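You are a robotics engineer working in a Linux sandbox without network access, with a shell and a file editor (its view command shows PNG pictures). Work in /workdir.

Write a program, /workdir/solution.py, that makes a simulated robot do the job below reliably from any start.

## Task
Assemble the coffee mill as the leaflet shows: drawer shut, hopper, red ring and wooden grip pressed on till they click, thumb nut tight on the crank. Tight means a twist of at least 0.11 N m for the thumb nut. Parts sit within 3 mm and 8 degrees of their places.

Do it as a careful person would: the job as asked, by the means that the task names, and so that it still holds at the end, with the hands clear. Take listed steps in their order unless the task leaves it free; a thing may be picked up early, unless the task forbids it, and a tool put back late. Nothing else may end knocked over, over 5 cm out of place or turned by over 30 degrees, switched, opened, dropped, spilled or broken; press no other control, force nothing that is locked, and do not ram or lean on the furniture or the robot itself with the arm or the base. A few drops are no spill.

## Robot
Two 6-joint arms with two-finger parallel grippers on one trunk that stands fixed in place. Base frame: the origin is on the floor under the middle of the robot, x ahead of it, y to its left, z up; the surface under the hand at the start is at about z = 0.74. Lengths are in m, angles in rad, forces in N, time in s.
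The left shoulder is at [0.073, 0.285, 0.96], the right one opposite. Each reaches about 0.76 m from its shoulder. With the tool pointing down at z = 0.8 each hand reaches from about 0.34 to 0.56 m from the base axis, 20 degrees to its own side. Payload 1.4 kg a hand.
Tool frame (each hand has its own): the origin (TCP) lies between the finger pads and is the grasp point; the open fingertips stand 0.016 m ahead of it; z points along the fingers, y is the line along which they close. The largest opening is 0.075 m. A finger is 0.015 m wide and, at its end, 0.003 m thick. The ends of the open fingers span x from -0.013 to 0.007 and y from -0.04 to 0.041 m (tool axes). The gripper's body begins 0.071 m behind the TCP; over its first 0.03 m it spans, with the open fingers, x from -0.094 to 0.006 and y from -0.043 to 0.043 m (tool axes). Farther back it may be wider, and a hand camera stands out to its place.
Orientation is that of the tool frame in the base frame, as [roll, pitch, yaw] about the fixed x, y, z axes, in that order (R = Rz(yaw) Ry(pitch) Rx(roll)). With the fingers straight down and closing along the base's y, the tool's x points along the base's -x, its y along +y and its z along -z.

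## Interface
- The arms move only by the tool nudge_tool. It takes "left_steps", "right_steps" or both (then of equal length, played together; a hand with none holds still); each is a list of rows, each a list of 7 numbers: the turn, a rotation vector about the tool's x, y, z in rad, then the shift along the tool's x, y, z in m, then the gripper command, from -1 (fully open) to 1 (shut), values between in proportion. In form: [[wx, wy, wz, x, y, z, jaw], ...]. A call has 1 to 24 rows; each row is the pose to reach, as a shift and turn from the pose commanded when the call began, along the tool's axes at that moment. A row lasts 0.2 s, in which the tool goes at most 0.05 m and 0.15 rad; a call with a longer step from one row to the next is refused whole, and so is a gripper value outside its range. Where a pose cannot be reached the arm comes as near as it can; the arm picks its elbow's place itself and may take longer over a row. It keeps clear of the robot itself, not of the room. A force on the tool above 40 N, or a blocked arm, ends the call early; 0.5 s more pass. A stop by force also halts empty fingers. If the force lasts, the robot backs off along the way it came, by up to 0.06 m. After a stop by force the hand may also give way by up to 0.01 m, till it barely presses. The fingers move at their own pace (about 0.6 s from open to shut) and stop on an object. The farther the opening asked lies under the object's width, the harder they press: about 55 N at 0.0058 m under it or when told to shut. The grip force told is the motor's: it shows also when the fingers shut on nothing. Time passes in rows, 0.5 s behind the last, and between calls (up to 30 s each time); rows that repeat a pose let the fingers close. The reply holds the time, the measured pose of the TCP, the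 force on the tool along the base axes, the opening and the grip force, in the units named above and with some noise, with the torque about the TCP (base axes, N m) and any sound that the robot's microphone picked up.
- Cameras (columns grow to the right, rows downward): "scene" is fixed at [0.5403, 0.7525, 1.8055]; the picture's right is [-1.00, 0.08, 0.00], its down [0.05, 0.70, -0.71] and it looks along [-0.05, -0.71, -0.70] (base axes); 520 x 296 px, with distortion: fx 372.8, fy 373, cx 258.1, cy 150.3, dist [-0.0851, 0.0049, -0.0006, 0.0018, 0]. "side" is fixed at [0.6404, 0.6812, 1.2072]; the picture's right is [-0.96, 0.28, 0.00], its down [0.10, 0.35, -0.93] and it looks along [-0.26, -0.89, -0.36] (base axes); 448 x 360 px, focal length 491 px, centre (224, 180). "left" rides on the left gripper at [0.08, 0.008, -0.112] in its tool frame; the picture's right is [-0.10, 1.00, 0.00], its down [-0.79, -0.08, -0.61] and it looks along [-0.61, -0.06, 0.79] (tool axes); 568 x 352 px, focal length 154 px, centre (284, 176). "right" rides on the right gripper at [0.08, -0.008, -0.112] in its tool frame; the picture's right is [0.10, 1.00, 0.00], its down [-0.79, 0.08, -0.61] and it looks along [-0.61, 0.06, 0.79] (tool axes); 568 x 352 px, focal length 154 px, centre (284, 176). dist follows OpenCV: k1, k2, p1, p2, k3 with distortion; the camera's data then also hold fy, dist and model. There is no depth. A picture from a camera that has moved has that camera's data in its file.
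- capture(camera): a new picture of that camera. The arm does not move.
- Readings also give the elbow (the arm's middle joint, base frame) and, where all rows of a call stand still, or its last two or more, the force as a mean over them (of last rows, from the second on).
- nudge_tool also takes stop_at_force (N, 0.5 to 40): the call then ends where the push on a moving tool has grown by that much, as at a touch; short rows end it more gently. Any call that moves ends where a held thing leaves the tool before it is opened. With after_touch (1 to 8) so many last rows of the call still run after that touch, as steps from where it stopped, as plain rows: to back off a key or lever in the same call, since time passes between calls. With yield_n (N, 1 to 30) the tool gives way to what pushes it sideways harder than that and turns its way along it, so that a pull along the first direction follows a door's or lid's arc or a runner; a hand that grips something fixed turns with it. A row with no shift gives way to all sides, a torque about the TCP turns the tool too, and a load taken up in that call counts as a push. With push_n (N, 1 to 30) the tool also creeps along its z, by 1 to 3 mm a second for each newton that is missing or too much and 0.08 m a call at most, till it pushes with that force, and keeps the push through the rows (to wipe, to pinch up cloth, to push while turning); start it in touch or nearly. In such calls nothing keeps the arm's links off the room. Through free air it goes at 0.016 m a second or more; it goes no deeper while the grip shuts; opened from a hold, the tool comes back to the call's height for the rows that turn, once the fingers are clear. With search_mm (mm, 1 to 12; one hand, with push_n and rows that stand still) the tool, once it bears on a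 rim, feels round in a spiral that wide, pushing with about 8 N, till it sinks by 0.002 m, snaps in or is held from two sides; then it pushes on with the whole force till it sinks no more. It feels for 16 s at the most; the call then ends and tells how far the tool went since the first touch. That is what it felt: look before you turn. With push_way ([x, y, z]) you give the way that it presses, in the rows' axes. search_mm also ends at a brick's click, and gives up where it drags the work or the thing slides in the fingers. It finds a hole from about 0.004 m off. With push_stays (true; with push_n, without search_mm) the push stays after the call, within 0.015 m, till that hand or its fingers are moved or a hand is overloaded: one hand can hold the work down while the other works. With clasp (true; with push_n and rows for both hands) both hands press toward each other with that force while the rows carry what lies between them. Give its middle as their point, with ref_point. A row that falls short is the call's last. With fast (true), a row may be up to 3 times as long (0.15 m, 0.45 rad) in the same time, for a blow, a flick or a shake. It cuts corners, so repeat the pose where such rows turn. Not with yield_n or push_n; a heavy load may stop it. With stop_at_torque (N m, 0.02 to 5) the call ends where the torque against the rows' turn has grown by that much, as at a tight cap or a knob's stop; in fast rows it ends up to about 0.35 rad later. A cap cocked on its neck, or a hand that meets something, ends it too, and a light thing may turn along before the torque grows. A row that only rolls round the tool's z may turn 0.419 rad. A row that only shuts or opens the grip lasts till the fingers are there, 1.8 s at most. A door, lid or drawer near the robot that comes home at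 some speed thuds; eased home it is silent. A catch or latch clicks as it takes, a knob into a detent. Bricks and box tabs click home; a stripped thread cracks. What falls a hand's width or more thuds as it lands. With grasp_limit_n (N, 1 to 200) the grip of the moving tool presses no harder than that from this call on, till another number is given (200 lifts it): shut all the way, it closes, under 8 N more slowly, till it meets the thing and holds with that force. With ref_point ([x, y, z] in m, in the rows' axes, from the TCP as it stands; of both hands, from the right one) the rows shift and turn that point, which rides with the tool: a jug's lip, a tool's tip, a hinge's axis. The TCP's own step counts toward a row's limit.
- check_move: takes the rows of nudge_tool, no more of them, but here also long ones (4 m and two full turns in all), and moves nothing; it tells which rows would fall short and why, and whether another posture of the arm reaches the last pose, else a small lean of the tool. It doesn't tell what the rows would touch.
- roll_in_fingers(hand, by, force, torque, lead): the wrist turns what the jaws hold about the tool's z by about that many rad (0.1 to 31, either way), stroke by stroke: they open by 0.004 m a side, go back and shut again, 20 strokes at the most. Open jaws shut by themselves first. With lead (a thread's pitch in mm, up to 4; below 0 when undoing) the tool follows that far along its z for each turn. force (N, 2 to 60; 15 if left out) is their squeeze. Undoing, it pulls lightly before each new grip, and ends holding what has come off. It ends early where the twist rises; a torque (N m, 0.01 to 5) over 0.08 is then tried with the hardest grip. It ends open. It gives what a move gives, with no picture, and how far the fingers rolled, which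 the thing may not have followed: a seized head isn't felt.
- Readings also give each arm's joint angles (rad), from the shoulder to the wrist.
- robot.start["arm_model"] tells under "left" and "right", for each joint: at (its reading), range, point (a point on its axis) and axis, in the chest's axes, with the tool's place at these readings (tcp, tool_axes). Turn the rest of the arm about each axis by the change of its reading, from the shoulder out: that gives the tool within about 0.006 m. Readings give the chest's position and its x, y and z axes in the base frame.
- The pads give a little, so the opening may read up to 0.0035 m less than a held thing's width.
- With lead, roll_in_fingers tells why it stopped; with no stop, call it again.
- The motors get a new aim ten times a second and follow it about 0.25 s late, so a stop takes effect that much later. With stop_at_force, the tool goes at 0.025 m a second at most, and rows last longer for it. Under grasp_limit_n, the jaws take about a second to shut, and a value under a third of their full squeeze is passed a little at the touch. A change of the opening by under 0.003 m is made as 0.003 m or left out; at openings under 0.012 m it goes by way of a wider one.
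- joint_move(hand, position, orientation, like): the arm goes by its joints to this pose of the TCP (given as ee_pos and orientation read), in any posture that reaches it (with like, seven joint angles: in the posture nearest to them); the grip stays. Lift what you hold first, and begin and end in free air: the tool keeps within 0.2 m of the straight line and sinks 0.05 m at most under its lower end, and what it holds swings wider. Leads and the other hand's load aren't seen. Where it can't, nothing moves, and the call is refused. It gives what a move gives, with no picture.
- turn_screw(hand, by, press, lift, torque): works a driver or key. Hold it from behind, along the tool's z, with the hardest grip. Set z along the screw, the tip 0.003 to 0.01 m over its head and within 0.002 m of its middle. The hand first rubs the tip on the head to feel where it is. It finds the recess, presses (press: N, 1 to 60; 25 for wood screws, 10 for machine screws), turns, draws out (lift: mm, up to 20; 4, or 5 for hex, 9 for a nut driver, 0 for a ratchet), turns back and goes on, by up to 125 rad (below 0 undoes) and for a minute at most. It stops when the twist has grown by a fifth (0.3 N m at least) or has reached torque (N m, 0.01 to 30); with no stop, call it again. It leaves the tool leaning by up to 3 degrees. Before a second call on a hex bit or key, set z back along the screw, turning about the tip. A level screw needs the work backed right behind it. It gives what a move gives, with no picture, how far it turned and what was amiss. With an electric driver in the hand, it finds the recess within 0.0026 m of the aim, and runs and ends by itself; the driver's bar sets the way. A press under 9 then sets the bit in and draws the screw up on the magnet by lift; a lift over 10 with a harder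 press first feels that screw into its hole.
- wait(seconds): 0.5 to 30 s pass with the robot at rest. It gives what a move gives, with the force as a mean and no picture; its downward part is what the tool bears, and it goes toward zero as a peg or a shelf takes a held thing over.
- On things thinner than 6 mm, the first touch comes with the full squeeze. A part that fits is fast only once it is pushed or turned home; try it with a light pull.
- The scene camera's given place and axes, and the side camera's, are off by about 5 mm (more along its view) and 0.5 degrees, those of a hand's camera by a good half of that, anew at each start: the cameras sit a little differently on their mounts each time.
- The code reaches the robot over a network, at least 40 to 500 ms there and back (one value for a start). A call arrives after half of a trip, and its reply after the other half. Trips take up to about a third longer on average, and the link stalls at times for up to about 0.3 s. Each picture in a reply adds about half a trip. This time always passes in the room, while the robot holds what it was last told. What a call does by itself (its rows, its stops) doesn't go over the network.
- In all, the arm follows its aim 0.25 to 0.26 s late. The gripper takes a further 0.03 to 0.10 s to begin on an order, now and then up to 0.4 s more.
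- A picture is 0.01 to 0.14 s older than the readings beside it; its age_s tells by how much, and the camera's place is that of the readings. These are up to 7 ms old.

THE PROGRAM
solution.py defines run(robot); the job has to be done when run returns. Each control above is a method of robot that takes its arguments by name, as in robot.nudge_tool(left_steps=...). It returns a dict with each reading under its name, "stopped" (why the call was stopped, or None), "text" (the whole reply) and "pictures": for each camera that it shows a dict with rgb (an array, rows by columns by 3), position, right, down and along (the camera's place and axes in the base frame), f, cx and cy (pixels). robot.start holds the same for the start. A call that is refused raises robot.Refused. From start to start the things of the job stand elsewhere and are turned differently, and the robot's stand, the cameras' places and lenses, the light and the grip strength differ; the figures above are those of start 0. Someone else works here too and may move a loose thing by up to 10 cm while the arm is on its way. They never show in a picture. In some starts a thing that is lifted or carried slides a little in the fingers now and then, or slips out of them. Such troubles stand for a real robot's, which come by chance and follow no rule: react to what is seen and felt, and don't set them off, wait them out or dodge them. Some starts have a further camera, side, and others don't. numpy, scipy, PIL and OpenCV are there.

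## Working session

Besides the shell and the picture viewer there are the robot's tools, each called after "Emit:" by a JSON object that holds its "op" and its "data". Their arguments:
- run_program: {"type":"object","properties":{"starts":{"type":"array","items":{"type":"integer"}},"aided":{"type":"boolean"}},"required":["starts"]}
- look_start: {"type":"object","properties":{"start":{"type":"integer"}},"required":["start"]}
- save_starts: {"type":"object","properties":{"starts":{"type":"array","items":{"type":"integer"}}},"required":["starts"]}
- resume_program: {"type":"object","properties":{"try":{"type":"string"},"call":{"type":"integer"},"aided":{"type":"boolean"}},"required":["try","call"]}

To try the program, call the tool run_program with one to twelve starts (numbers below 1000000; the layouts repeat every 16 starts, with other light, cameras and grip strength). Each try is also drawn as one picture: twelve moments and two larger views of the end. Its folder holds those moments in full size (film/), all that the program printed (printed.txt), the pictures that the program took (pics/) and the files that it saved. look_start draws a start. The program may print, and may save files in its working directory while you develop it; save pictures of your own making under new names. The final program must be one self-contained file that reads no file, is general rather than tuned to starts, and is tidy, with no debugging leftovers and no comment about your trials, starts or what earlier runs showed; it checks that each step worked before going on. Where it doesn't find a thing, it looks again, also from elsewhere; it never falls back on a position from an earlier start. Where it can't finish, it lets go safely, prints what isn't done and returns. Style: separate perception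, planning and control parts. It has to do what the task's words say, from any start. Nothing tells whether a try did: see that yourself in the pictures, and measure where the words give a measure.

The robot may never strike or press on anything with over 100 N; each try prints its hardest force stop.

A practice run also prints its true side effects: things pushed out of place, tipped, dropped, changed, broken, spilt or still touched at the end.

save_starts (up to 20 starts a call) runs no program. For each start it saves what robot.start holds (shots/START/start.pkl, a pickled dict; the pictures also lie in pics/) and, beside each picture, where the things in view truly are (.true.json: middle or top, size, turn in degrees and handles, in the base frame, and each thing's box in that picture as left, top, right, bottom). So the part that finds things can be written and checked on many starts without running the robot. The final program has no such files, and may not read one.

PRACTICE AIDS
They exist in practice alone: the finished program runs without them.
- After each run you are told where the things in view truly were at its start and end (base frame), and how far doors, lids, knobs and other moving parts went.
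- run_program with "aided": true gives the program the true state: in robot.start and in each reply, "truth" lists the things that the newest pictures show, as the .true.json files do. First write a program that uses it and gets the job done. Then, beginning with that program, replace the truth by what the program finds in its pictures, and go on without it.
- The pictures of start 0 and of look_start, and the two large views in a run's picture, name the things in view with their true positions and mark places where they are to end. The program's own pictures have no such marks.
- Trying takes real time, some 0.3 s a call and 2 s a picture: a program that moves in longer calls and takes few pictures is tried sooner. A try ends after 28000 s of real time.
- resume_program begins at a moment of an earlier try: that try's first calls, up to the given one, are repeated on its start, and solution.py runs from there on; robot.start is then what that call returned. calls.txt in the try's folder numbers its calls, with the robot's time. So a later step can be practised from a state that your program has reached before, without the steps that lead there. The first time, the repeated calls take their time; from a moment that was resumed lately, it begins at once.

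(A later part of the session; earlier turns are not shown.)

```bash
cd /workdir && cmp solution.py v/final_055.py && echo same && wc -l solution.py && ls src && ls runs | tail -5
```

```text
same
2886 solution.py
a_geometry.py
b_shapes.py
c_tracking.py
d_finding.py
e_planning.py
f_control.py
g_handling.py
h_assembly.py
055_start109
055_start110
055_start111
055_start115
056_start100
```

```bash
cd /workdir && cat src/e_planning.py
```

```text
# ======================================================================================
# Planning: grasps
# ======================================================================================

# Where a part may be held (mm, degrees). The fingertips go up to `bite` beyond the point and stay above
# `floor`. The part can be fitted to the mill if the tool's tilt is under `fitting_tilt`, else only carried.
# With `rim`, the hand is rolled a quarter turn and pinches the near side of a rim of that radius.
# Fingers that close ASKEW on flat sides turn the part into line with them.
# SIDEWAYS and OVERTURNED tilts are for toppled parts.
TILTS, SIDEWAYS, OVERTURNED = np.r_[-66:42:6, 42:54:2, 54:67:3], np.r_[-140:-66:6, 72:147:6], np.r_[132:235:6]
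Grip = namedtuple("Grip", "point floor headings width opening cost fitting_tilt bite tilts rim",
                  defaults=(0, 14, TILTS, 0))
ALL_ROUND = np.arange(0, 360, 15)
ALONG_X, ALONG_Y, ASKEW = (0, 180), (90, 270), (15, 30, 150, 165, 195, 210, 330, 345)
ABOUT_X, NEAR_X, NEAR_Y = (ALL_ROUND[np.abs(wrap(ALL_ROUND - way, 180)) < span]
                           for way, span in ((0, 20), (0, 65), (90, 65)))
GRIPS = {
    "box": [Grip((0, 0, 91), 86, NEAR_X, 54.8, 75, 0)],
    "drawer": [*(Grip((x, -35.2, 33), 22, ALONG_X, 11.6, 30, 0, 40) for x in (-17, 17)),
               *(Grip((x, y, 34), 18, ALONG_Y, 4, 26, cost) for x in (-30, 30) for y, cost in ((5, 0.3), (48, 0.8))),
               *(Grip((x, 57.5, 34), 18, ALONG_X, 4, 26, 0.7) for x in (-15, 15))],
    "burr": [Grip((0, 0, 16.5), 12, NEAR_X, 37.6, 58, 0, 55), Grip((0, 0, 17.5), 12, ALL_ROUND, 37.6, 58, 1, 0, 4),
             Grip((0, 0, 12), 0, NEAR_X, 37.6, 58, 2, 0, 4, SIDEWAYS),
             Grip((0, 0, 5), -99, ALONG_Y, 51.2, 66, 2, 0, 4, SIDEWAYS),
             Grip((0, 0, 8), -99, NEAR_X, 37.6, 58, 2, 0, 4, OVERTURNED)],
    "shaft": [Grip((0, 0, 84), 60, ALL_ROUND, 8, 32, 0, 65),
              *(Grip((0, 0, z), -99, ALONG_X, 8, 24, 0.5, 70, 4.5, np.r_[TILTS, SIDEWAYS]) for z in (58, 72)),
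              Grip((0, 0, 62), -99, (-10, 10, 170, 190), 8, 20, 1.5, 0, 4, np.r_[TILTS, SIDEWAYS])],
    "hopper": [Grip((0, 0, 55), 42, ALONG_X, 17.4, 38, 0, 35), Grip((0, 0, 55), 42, ASKEW, 17.4, 38, 0.5),
               Grip((-21, 0, 55), 46, (0,), 9.4, 28, 1), Grip((21, 0, 55), 46, (180,), 9.4, 28, 1),
               Grip((0, 0, 48.5), 30, NEAR_Y, 4, 26, 2, 0, 11, np.arange(30, 53, 3), 42.3),
               Grip((0, 0, 10), -99, ALL_ROUND, 60.5, 75, 2, 0, 8, OVERTURNED)],
    "ring": [Grip((0, 0, 7), 2, ALL_ROUND, 29, 50, 0, 35, 10), Grip((0, 0, 10), 2, ALL_ROUND, 29, 50, 1, 0, 4),
             Grip((0, 0, 7), -99, ABOUT_X, 29, 44, 1.5, 0, 4, SIDEWAYS)],
    "crank": [Grip((0, 0, 6), 2, ALONG_X, 18.6, 40, 0.3, 40), Grip((20, 0, 7), 2, ALONG_X, 11.4, 34, 0, 40),
              Grip((35, 0, 7), 2, ASKEW, 11.4, 38, 0.6), Grip((35, 0, 6.1), -99, NEAR_Y, 4.9, 18, 2, 0, 3, [90], 1),
              Grip((42, 0, 6), -99, ALONG_X, 11.4, 34, 2, 0, 4, OVERTURNED)],
    "nut": [Grip((0, 0, 7), 2.5, ALL_ROUND, 23.4, 44, 0, 1, 9), Grip((0, 0, 9), 2.5, ALL_ROUND, 23.4, 44, 1, 0, 4),
            Grip((0, 0, 7), -99, ABOUT_X, 23.4, 38, 1.5, 0, 4, SIDEWAYS),
            Grip((0, 0, 6), -99, ALL_ROUND, 23.4, 38, 1.5, 0, 4, OVERTURNED)],
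    "grip": [Grip((0, 0, 26), 14, ALL_ROUND, 29.8, 50, 0, 35, 11), Grip((0, 0, 26), 14, ALL_ROUND, 29.8, 50, 1, 0, 5),
             Grip((0, 0, 26), -99, ABOUT_X, 29.8, 44, 1.5, 0, 5, SIDEWAYS)],
}
Grasp = namedtuple("Grasp", "approach tool width opening cost fits")

# The outermost corners of one half of the shut hand, and the part of the opening by which each moves out.
HAND_CORNERS = np.array([*((x * MM, y * MM, z * MM, 0.5) for z, *xs, _, y in FINGER_SECTIONS[::4] for x in xs),
                         (-0.1, 0.05, -0.062, 0), (0.006, 0.05, -0.062, 0), (0.113, 0.025, -0.11, 0)])


def grasps_of(name):
    """Tool poses in the part's frame, before and after the fingers close, at which the open hand clears the part."""
    found = []
    for grip in GRIPS[name]:
        heading, tilt, roll = np.multiply(grid(grip.headings, grip.tilts, [-90, 90] if grip.rim else [0]), DEG)
        depth = grip.point[2] - grip.floor - 5.5 * np.abs(np.sin(tilt))
        overlap = np.clip(depth / np.maximum(np.cos(tilt), 0.1), 4, grip.bite)
        lift = np.maximum(overlap * np.cos(tilt) - depth, 0)
        R = tool_axes(0 * tilt, tilt) @ rot_z(roll)
        hand = pose(R, (np.outer(lift, UP) - (16 - overlap)[:, None] * R[..., 2] - [grip.rim, 0, 0]) * MM)
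        approach, tool = (pose(rot_z(turn), np.array(grip.point) * MM) @ hand
                          for turn in (heading, heading - wrap(heading, np.pi) * (grip.headings is ASKEW)))
        cost = grip.cost + 20 * (tilt - tilt.min()) ** 2 * (grip.rim > 0)
        found.append([approach, tool, *np.outer([grip.width * MM, grip.opening * MM], np.ones(len(R))), cost,
                      np.abs(tilt) < grip.fitting_tilt * DEG])
    grasps = Grasp(*map(np.concatenate, zip(*found)))
    clear = gaps(hand_shapes(grasps.approach, grasps.opening), [(SHAPES[name], np.eye(4))], 3 * MM) > 1.4 * MM
    return Grasp(*(a[clear] for a in grasps))


# ======================================================================================
# Planning: transfers, paths and viewpoints
# ======================================================================================

class Setback(Exception):
    """A step didn't go as planned."""


class NoWay(Setback):
    """No plan was found, or the arm couldn't follow it."""


Transfer = namedtuple("Transfer", "cost hand grasp goal")
LEAST_ROOM, TRAVEL_GAP, ARM_GAP, HOLD_GAP, RAKE_GAPS = 0.09, 30 * MM, 15 * MM, 5 * MM, (2 * MM, 24 * MM)
LIFT, RAKE_WAY, NEARLY_SHUT, DEAD_END = 40 * MM, 70 * MM, 4 * MM, 10.0
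REST = np.array([-0.1, 0.0, 1.7, 1.15, np.pi / 2, 0.0])
BACK_OFF = shift([0, 0, -40 * MM])
DRAWER_MOUTH = shift(np.array([0, -135, 11]) * MM)
BOX_ROOM, DRAWER_ROOM = Shape(block(78, 78, (-9, 99), TABLE)), Shape(block(54, (-205, 0), (-9, 99), TABLE))


def rooms_against(name):
    """The spaces round the box that this thing has to stay out of."""
    return [BOX_ROOM] if name == "drawer" else [BOX_ROOM, DRAWER_ROOM]


def raised(T, height):
    return shift(np.multiply.outer(height, UP)) @ T


def within_limits(q, room=LEAST_ROOM):
    return np.clip(q, JOINT_LOW + room, JOINT_HIGH - room)


def joint_line(hand, start, end, step):
    """Joint vectors after `start` up to `end`, between which no part of the hand goes much over `step`."""
    T = forward(hand, np.linspace(start, end, 9))
    way = norm(np.diff(apply(T, np.array([[0, 0, 0], [0.1, 0, -0.13], [-0.1, 0, -0.1]])), axis=0)).max() * 8
    return np.linspace(start, end, int(way / step) + 2)[1:]


class Planner:
    """Chooses how to move, from what the world is believed to be."""

    def __init__(self, world):
        self.world = world
        self.random = np.random.default_rng(0)
        self.grasps = {name: grasps_of(name) for name in GRIPS}
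        self.ways_barred = Counter()

    def clearance(self, hand, q, opening, without=(), load=None, other_parked=False, keep_clear=()):
        """For a stack of joint readings: how near the arm and its load come to anything."""
        world = self.world
        moving = world.arm_shapes(hand, q, opening)[:-1]
        if load:
            moving.append((SHAPES[load], moving[2][1] @ inv(world.tool(hand)) @ world.pose(load)))
        fixed = world.thing_bodies([*without, *(world.group(load) if load else [])]) + [(TRUNK, np.eye(4)), *keep_clear]
        other = world.arm_shapes(OTHER[hand], REST, FULL_OPENING) if other_parked else world.arm_bodies(OTHER[hand])
        spare = ARM_GAP if other_parked else 0
        gap = np.minimum(gaps(moving, fixed, TRAVEL_GAP), gaps(moving, other, TRAVEL_GAP + spare) - spare)
        heights = [(T[:, 2, :3] @ shape.corners.T).min(1) + T[:, 2, 3] - TABLE_Z for shape, T in moving]
        return np.min([gap, *heights[2 if without else 0:]], axis=0)

    def reach_costs(self, name, hand, tools, rise, steepness=1.0):
        """For tool poses by place and grasp: how awkward it is for the arm to hold the part there and `rise` above."""
        grasps = self.grasps[name]
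        q, above = (self.world.joints_for(hand, T) for T in (tools, raised(tools, rise)))
        room = np.minimum(joint_room(q), joint_room(above))
        tilt = np.arctan2(-tools[..., 2, 0], -tools[..., 2, 2])
        cost = 2 * steepness * (tilt - 0.2) ** 2 + 0.15 * q[..., 5] ** 2 + 4 * np.maximum(0.25 - room, 0) + grasps.cost
        along_x, along_y, along_z, height = np.moveaxis(tools[..., 2, :], -1, 0)
        slopes = np.stack([along_x, -np.abs(along_y), along_z, -np.abs(along_y) * grasps.opening], -1)
        over_table = height + (slopes @ HAND_CORNERS.T).min(-1) > TABLE_Z + 0.7 * MM
        return np.where((room > LEAST_ROOM) & over_table, cost, np.inf)

    def crowding_costs(self, name, hand, tools, rise, costs, touching=()):
        """Adds to these costs for how near the hand comes to other things."""
        costs, ignored = costs.copy(), [*self.world.group(name), *touching]
        place, grasp = np.nonzero(np.isfinite(costs))
        if len(place):
            tools, opening = tools[place, grasp], self.grasps[name].opening[grasp]
            _, first, same = np.unique(tools.reshape(-1, 16).round(4) + 0.0, True, True, axis=0)
            gap = np.min([self.clearance(hand, self.world.joints_for(hand, raised(tools[first], height)),
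                                         opening[first], ignored, other_parked=True)
                          for height in (0, rise)], axis=0)
            costs[place, grasp] += np.where(gap > HOLD_GAP, 2 * (1 - gap / TRAVEL_GAP) ** 3, np.inf)[same.ravel()]
        return costs

    def holding(self, name, places):
        return places[:, None] @ self.grasps[name].tool

    def fitting_costs(self, name, places, rise, touching=(), hands=HANDS):
        tools, costs = self.holding(name, places), {}
        for hand in HANDS:
            reach = np.where(self.grasps[name].fits & (hand in hands),
                             self.reach_costs(name, hand, tools, rise, 3), np.inf)
            costs[hand] = self.crowding_costs(name, hand, tools, rise, reach, touching)
        return costs

    def pick_costs(self, name):
        """By hand and grasp. For a part that is held already, only the present grasp counts."""
        world, grasps, holder = self.world, self.grasps[name], self.world.holder(name)
        if holder:
            miss = (np.abs((world.pose(name) @ grasps.tool - world.tool(holder)) * [1, 1, 1, 50]).sum((1, 2))
                    + 0.3 * grasps.cost)
            return {hand: np.where((miss == miss.min()) & (hand == holder), 0, np.inf)[None] for hand in HANDS}
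        tools = (world.pose(name) @ grasps.approach)[None]
        lifted = raised(world.pose(name), np.linspace(0, LIFT, 3))
        under_trunk = np.inf if gaps([(SHAPES[name], lifted)], [(TRUNK, np.eye(4))], HOLD_GAP).min() < HOLD_GAP else 0
        return {hand: self.crowding_costs(name, hand, tools, LIFT, self.reach_costs(name, hand, tools, LIFT, 0.3))
                + self.ways_barred[name, hand] + under_trunk for hand in HANDS}

    def way_in(self, name, grasp):
        """The direction from which the open hand comes to a grasp: from above if the part allows, else from behind."""
        place = self.world.pose(name)
        above = raised(place @ grasp.approach, np.linspace(0, LIFT, 11))
        is_free = gaps(hand_shapes(above, grasp.opening), [(SHAPES[name], place)], 3 * MM).min() > MM
        return UP if is_free else -above[0, :3, 2]

    def discourage(self, name, grasp):
        """Makes a grasp that has failed, and its neighbours, dearer."""
        grasps = self.grasps[name]
        grasps.cost[np.abs((grasps.approach - grasp.approach) * [1, 1, 1, 30]).max((1, 2)) < 0.15] += 1

    def best_of(self, name, goals, costs):
        """The cheapest transfer from tables of costs by hand, goal and grasp."""
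        hand = min(costs, key=lambda h: costs[h].min())
        goal, grasp = np.unravel_index(costs[hand].argmin(), costs[hand].shape)
        return Transfer(costs[hand].min(), hand, Grasp(*(a[grasp] for a in self.grasps[name])), goals[goal])

    def transfer(self, name, goals, goal_costs):
        """The best way to take the part straight to one of the goals."""
        pick = self.pick_costs(name)
        return self.best_of(name, goals, {hand: pick[hand] + goal_costs[hand] for hand in HANDS})

    def free_spots(self, name, rest, keep_clear):
        """Places on the table with room for the part in this resting pose, and their costs."""
        world, shape = self.world, SHAPES[name]
        x, y, yaw = grid(np.arange(0.24, 0.56, 0.03), np.arange(-0.54, 0.55, 0.03), ALL_ROUND[::2] * DEG)
        spots = pose(rot_z(yaw), np.c_[x, y, np.full(len(x), TABLE_Z)])[self.random.permutation(len(x))[:1200]]
        margin = (80 if lean_of(rest) > 0.1 else 30) * MM
        spots = spots[world.on_table(apply(spots @ rest, shape.corners + margin * unit(shape.corners - shape.middle)))]
        gap = gaps([(shape, spots @ rest)], [*world.thing_bodies([name]), *keep_clear], 60 * MM)
        spots, gap = spots[gap > 30 * MM][:160], gap[gap > 30 * MM][:160]
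        if not len(spots):
            raise NoWay("no free spot for the " + name)
        near_trunk = np.maximum(0.33 - spots[:, 0, 3], 0)
        return spots, 20 * (60 * MM - gap) + 10 * near_trunk + 1.5 * norm(spots[:, :3, 3] - world.pose(name)[:3, 3])

    def by_way_of(self, name, drops, rests, extra, onward):
        """The best transfer to one of the `drops`; its cost includes taking the part on from where it then rests."""
        pick, some = self.pick_costs(name), np.arange(len(drops))
        for closely in (False, True):
            leave, take = {}, {}
            for hand, (costs, places) in itertools.product(HANDS, ((leave, drops), (take, rests))):
                tools = self.holding(name, places[some])
                costs[hand] = (self.reach_costs(name, hand, tools, LIFT, 0.5)
                               + (pick if costs is leave else onward)[hand])
                if closely:
                    costs[hand] = self.crowding_costs(name, hand, tools, LIFT, costs[hand])
            later = np.min([take[hand].min(1) for hand in HANDS], axis=0)
            later = np.minimum(later, DEAD_END + 10 * norm(rests[some, :2, 3] - BETWEEN_ARMS)) + extra[some]
            totals = {hand: leave[hand] + later[:, None] for hand in HANDS}
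            if not closely:
                some = np.min([cost.min(1) for cost in totals.values()], axis=0).argsort()[:12]
        return self.best_of(name, drops[some], totals)

    def stopover(self, name, goal_costs=None, keep_clear=()):
        """The best way to a free spot of the table. A toppled part is set on its edge, from where it tips back."""
        place, plans = self.world.pose(name), []
        rest, spin = RESTS[name][1] if name == "shaft" else nearest_rest(name, lean_of(place)), spin_of(place)
        tipped = nearest_rest(name, rest.tipping).lean
        onward = {hand: goal_costs[hand].min(0) if goal_costs and not tipped else 0 for hand in HANDS}
        if name != "shaft":
            spots, extra = self.free_spots(name, resting(name), keep_clear)
            spins = self.random.choice(ALL_ROUND, len(spots)) * DEG if rest.lean == np.pi else spin
            drops = spots @ resting(name, rest.tipping, spins)
            plans.append(self.by_way_of(name, drops, spots @ resting(name, tipped, spins), extra, onward))
            onward = {hand: 5 + self.reach_costs(name, hand, self.holding(name, drops[:60]), LIFT, 0.5).min(0)
                      for hand in HANDS if rest.lean}
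        if onward:
            lying = resting(name, rest.lean, spin)
            spots, extra = self.free_spots(name, lying, keep_clear)
            plans.append(self.by_way_of(name, spots @ lying, spots @ lying, extra + len(plans), onward))
        return min(plans, key=lambda plan: plan.cost)

    def rake(self, name):
        """The hand, and two tool poses, for moving a thing with shut fingers from where it can't be gripped."""
        world, shape, place, random, plans = self.world, SHAPES[name], self.world.pose(name), self.random, []
        middle, top = apply(place, shape.middle), apply(place, shape.corners)[:, 2].max() - TABLE_Z
        ways = rot_z(np.arange(0, 360, 10) * DEG)[..., 0]
        draws = shift(RAKE_WAY * np.linspace(0, 1, 8)[:, None, None] * ways)
        room = gaps([(shape, T @ place) for T in draws[2:]], world.thing_bodies([name]), 20 * MM).clip(-10 * MM)
        reach = np.min([norm((middle + RAKE_WAY * ways - ARM_BASE[hand])[:, :2]) for hand in HANDS], axis=0)
        way_costs = np.where(world.on_table(middle + 2 * RAKE_WAY * ways[:, None]),
                             100 * ((reach - 0.38) ** 2 - room), np.inf)
        heading, tilt, roll = grid(ALL_ROUND * DEG, np.arange(0, 67, 11) * DEG, np.arange(-90, 91, 45) * DEG)
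        axes = tool_axes(heading, tilt) @ rot_z(roll)

        def touches(tools):
            return gaps(hand_shapes(tools, 0.0), [(shape, place)], MM) < MM

        for hand in HANDS:
            in_reach = joint_room(world.joints_for(hand, pose(axes, middle) @ BACK_OFF)) > LEAST_ROOM
            count = 40000 * in_reach.any()
            R, way = random.choice(axes[in_reach], count), random.integers(len(ways), size=count)
            behind, height = random.uniform([-shape.radius, 0.25 * top], [shape.radius + 0.025, top], (count, 2)).T
            start = pose(R, np.c_[middle[:2] - behind[:, None] * ways[way, :2], TABLE_Z + 3 * MM + height]
                         - 16 * MM * R[..., 2])
            some = np.flatnonzero(joint_room(world.joints_for(hand, start)) > LEAST_ROOM)
            some = some[~(touches(start[some]) | touches(raised(start[some], LIFT / 2)))]
            some = some[touches(shift(6 * MM * ways[way[some]] - 2 * MM * UP) @ start[some])]
            tools, way = draws[:, way[some]] @ start[some], way[some]
            cost = way_costs[way] + height[some] / top + 0.5 * R[some, 2, 2] - touches(raised(tools[1], 4 * MM))
            best = cost.argsort()[:1000]
            if len(best):
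                tools = tools[:, best]
                cost = cost[best] + self.ease(hand, [*tools, *raised(tools[[0, -1]], LIFT)], 0.0, [name], (), RAKE_GAPS)
                plans.append((cost.min(), hand, *tools[[0, -1], cost.argmin()]))
        if not any(np.isfinite(plan[0]) for plan in plans):
            raise NoWay("the %s is out of reach" % name)
        return min(plans, key=lambda plan: plan[0])[1:]

    def site(self):
        """Where to stand the box so that both hands reach it from above, and what lies in the way there."""
        world = self.world
        x, y, yaw = grid([0.3, 0.32, 0.34, 0.36], np.arange(-3, 4) * 0.025, ALL_ROUND * DEG)
        sites = pose(rot_z(yaw), np.c_[x, y, np.full(len(x), TABLE_Z)])
        sites = sites[world.on_table(apply(sites, SHAPES["box"].corners)) & ((sites @ DRAWER_MOUTH)[:, 0, 3] > 0.26)]
        reach = np.sort([norm(sites[:, :2, 3] - ARM_BASE[hand][:2]) for hand in HANDS], axis=0)
        in_way = {name: gaps([(room, sites) for room in rooms_against(name)],
                             [(SHAPES[name], world.pose(name))], MM) <= 0
                  for name in SHAPES if name in world.known - {"box"}}
        extra = (60 * np.maximum(reach[0] - 0.38, 0) + 15 * np.maximum(reach[1] - 0.385, 0)
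                 + sum(np.where(blocks, 1 if name in GRIPS else np.inf, 0) for name, blocks in in_way.items()))
        pick, tools = self.pick_costs("box"), self.holding("box", sites)
        costs = {hand: pick[hand] + self.reach_costs("box", hand, tools, LIFT, 0) + extra[:, None] for hand in HANDS}
        best = np.min(list(costs.values()), axis=(0, 2)).argsort()[:30]
        drawer = np.min(list(self.fitting_costs("drawer", sites[best] @ DRAWER_MOUTH, LIFT, GRIPS).values()),
                        axis=(0, 2))
        plan = self.best_of("box", sites[best], {hand: costs[hand][best] + drawer[:, None] for hand in HANDS})
        index = np.abs(sites - plan.goal).sum((1, 2)).argmin()
        return plan, [name for name in in_way if in_way[name][index]]

    def path(self, hand, goal, load=None):
        """Joint waypoints to the goal that keep well clear of everything."""
        start, opening = self.world.links[hand].q, self.world.opening[hand]
        ends = np.array([start, goal])
        tips = forward(hand, ends)
        end_gaps = self.clearance(hand, ends, opening, load=load)
        nodes = [start, goal]
        for q, T in zip(ends, tips):
            inward = -rot_z(bearing(hand, T[:3, 3]))[:, 0]
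            nodes += [within_limits(inverse(hand, shift(up * UP + back * inward) @ T), 0.12)
                      for up, back in ((.03, 0), (.06, 0), (.1, 0), (.15, 0), (.22, 0),
                                       (.03, .07), (.1, .1), (.22, .1))]
            nodes += [np.r_[q[0], REST[1:]], np.r_[q[0], REST[1:] - [0.1, 0.2, 0, 0, 0]]]
        nodes = np.array(nodes)
        places = forward(hand, nodes)[:, :3, 3]
        lengths = norm(places[:, None] - places) + 0.1 * norm(nodes[:, None] - nodes) + 0.01

        def is_free(i, j, margin):
            q = joint_line(hand, nodes[i], nodes[j], 15 * MM)
            ways = norm(forward(hand, q)[:, None, :3, 3] - tips[:, :3, 3])
            needed = np.minimum((end_gaps - 0.3 * np.abs(end_gaps) - MM + 0.25 * ways).min(1), margin)
            return (self.clearance(hand, q, opening, load=load) >= needed).all()

        for margin in (0.95 * TRAVEL_GAP, 0.5 * TRAVEL_GAP):
            edges, checked = lengths.copy(), {}
            while True:
                came_from = dijkstra(edges, indices=1, return_predecessors=True)[1]
                if came_from[0] < 0:
                    break
                route = [0]
                while route[-1] != 1:
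                    route.append(came_from[route[-1]])
                for i, j in zip(route, route[1:]):
                    if (i, j) not in checked:
                        checked[i, j] = is_free(i, j, margin)
                    if not checked[i, j]:
                        edges[i, j] = edges[j, i] = 0
                        break
                else:
                    return nodes[route[1:]]
        raise NoWay("no free path for the %s arm" % hand)

    def viewpoint(self, hand, target, names, slope, across=None, keep_clear=()):
        """Joints from which the hand's camera sees `target` from about `slope` above, crosswise to `across`."""
        world = self.world
        toward = bearing(hand, target)
        azimuth, rise, distance, aside, tilt = grid(toward + np.arange(-80, 81, 20) * DEG,
                                                    slope + np.arange(-1, 3) * 0.2,
                                                    [.15, .18, .22, .27, .34, .45], np.arange(-40, 41, 20) * DEG,
                                                    np.arange(10, 75, 12) * DEG)
        sight = tool_axes(azimuth, np.pi / 2 - rise)[..., 2]
        R, eye = tool_axes(azimuth + aside, tilt), target - distance[:, None] * sight
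        tools = pose(R, eye - R @ world.mounts[hand][:3, 3])
        q = world.joints_for(hand, tools)
        x, y, z = (sight[:, None] @ R @ world.mounts[hand][:3, :3])[:, 0].T
        cost = distance * (6 + 4 * z) + 1.5 * np.abs(rise - slope) + 0.1 * norm(q - REST)
        if across is not None:
            cost += 1.5 * np.cos(azimuth - across) ** 2
        usable = np.flatnonzero((joint_room(q) > 0.15) & (np.abs(x) < 1.1 * z) & (y > -0.7 * z) & (y < 0.5 * z))
        usable = usable[cost[usable].argsort()]
        marks = target + 14 * MM * np.r_[np.eye(3), -np.eye(3)[:2]]
        others = world.thing_bodies(names) + world.arm_bodies(OTHER[hand])[2:]
        for batch in batches(usable, 60):
            for k in batch[self.clearance(hand, q[batch], FULL_OPENING, keep_clear=keep_clear) >= TRAVEL_GAP]:
                depth = cast(others + hand_shapes(tools[k], FULL_OPENING)[:3], eye[k], unit(marks - eye[k]))[0]
                if (depth > norm(marks - eye[k])).all():
                    return q[k]
        raise NoWay("no viewpoint for the %s camera" % hand)

    def ease(self, hand, tools, opening, touching, keep_clear=(), least_and_ample=(HOLD_GAP, 12 * MM)):
        """For stacks of tool poses that the hand goes through in turn: the cost of their tightness."""
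        q, (least, ample) = self.world.joints_for(hand, np.array(tools)), least_and_ample
        room = joint_room(q).min(0)
        gap = np.where(room > LEAST_ROOM, np.inf, 0)
        for row in q:
            if (free := gap > least).any():
                gap[free] = np.minimum(gap[free], self.clearance(hand, row[free], opening, touching, None, True,
                                                                 keep_clear))
        return np.where(gap > least, 10 * np.maximum(0.16 - room, 0) + 100 * np.maximum(ample - gap, 0), np.inf)

    def backstop(self, hand, centre):
        """The tool pose at which the flat, shut fingers lie across the circle that the crank's pin runs on, or None."""
        direction, tilt = grid(-SIDE[hand] * np.arange(0, 121, 15) * DEG, np.arange(62, 79, 4) * DEG)
        R = tool_axes(direction + np.pi - SIDE[hand] * 20 * DEG, tilt) @ rot_z(SIDE[hand] * np.pi / 2)
        tools = pose(R, centre + CRANK_LENGTH * MM * rot_z(direction)[..., 0]) @ shift([0, 0, 4 * MM])
        cost = (self.ease(hand, [tools, raised(tools, LIFT), tools @ BACK_OFF], NEARLY_SHUT, ["nut", "crank"])
                - 0.5 * tilt)
        return tools[cost.argmin()] if np.isfinite(cost.min()) else None

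    def pinch(self, hand, middle, opening, keep_clear):
        """The tool pose at which the flat fingers close on the crank's end from above and from below."""
        inward = np.arctan2(*(self.world.pose("crank")[:3, 3] - middle)[1::-1])
        aside, tilt, roll = np.multiply(grid(np.arange(-75, 76, 15), np.arange(62, 81, 3), [-90, 90]), DEG)
        tools = pose(tool_axes(inward + aside, tilt) @ rot_z(roll), middle) @ shift([4 * MM, 0, -MM])
        cost = self.ease(hand, [tools, tools @ BACK_OFF], opening, ["grip", "crank"], keep_clear)
        if np.isinf(cost.min()):
            raise NoWay("the crank's end is out of reach")
        return tools[(cost + 10 * (tilt - 76 * DEG) ** 2 + 0.3 * aside ** 2).argmin()]

    def reaches_over(self, hand, point):
        return joint_room(self.world.joints_for(hand, pose(tool_axes(bearing(hand, point), 0.0), point))) > LEAST_ROOM

    def poke(self, box, point):
        """The hand, and its axes, that best pushes along the box's y at this point with the flat of its fingers."""
        heading, tilt = grid(yaw_of(box) + np.array([0, np.pi]), np.arange(-24, 37, 6) * DEG)
        R = tool_axes(heading, tilt)
        tools = [pose(R, point + box[:3, :3] @ way) for way in ((0, -HOLD_GAP, 0), (0, -0.065, 0), (0, -0.065, 0.05))]
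        costs = {hand: self.ease(hand, tools, 0.0, ["drawer"]) + tilt ** 2
                 + 0.2 * norm(self.world.joints_for(hand, tools[2]) - self.world.links[hand].q) for hand in HANDS}
        hand = min(HANDS, key=lambda h: costs[h].min())
        if np.isinf(costs[hand].min()):
            raise NoWay("the drawer's knob is out of reach")
        return hand, R[costs[hand].argmin()]
```

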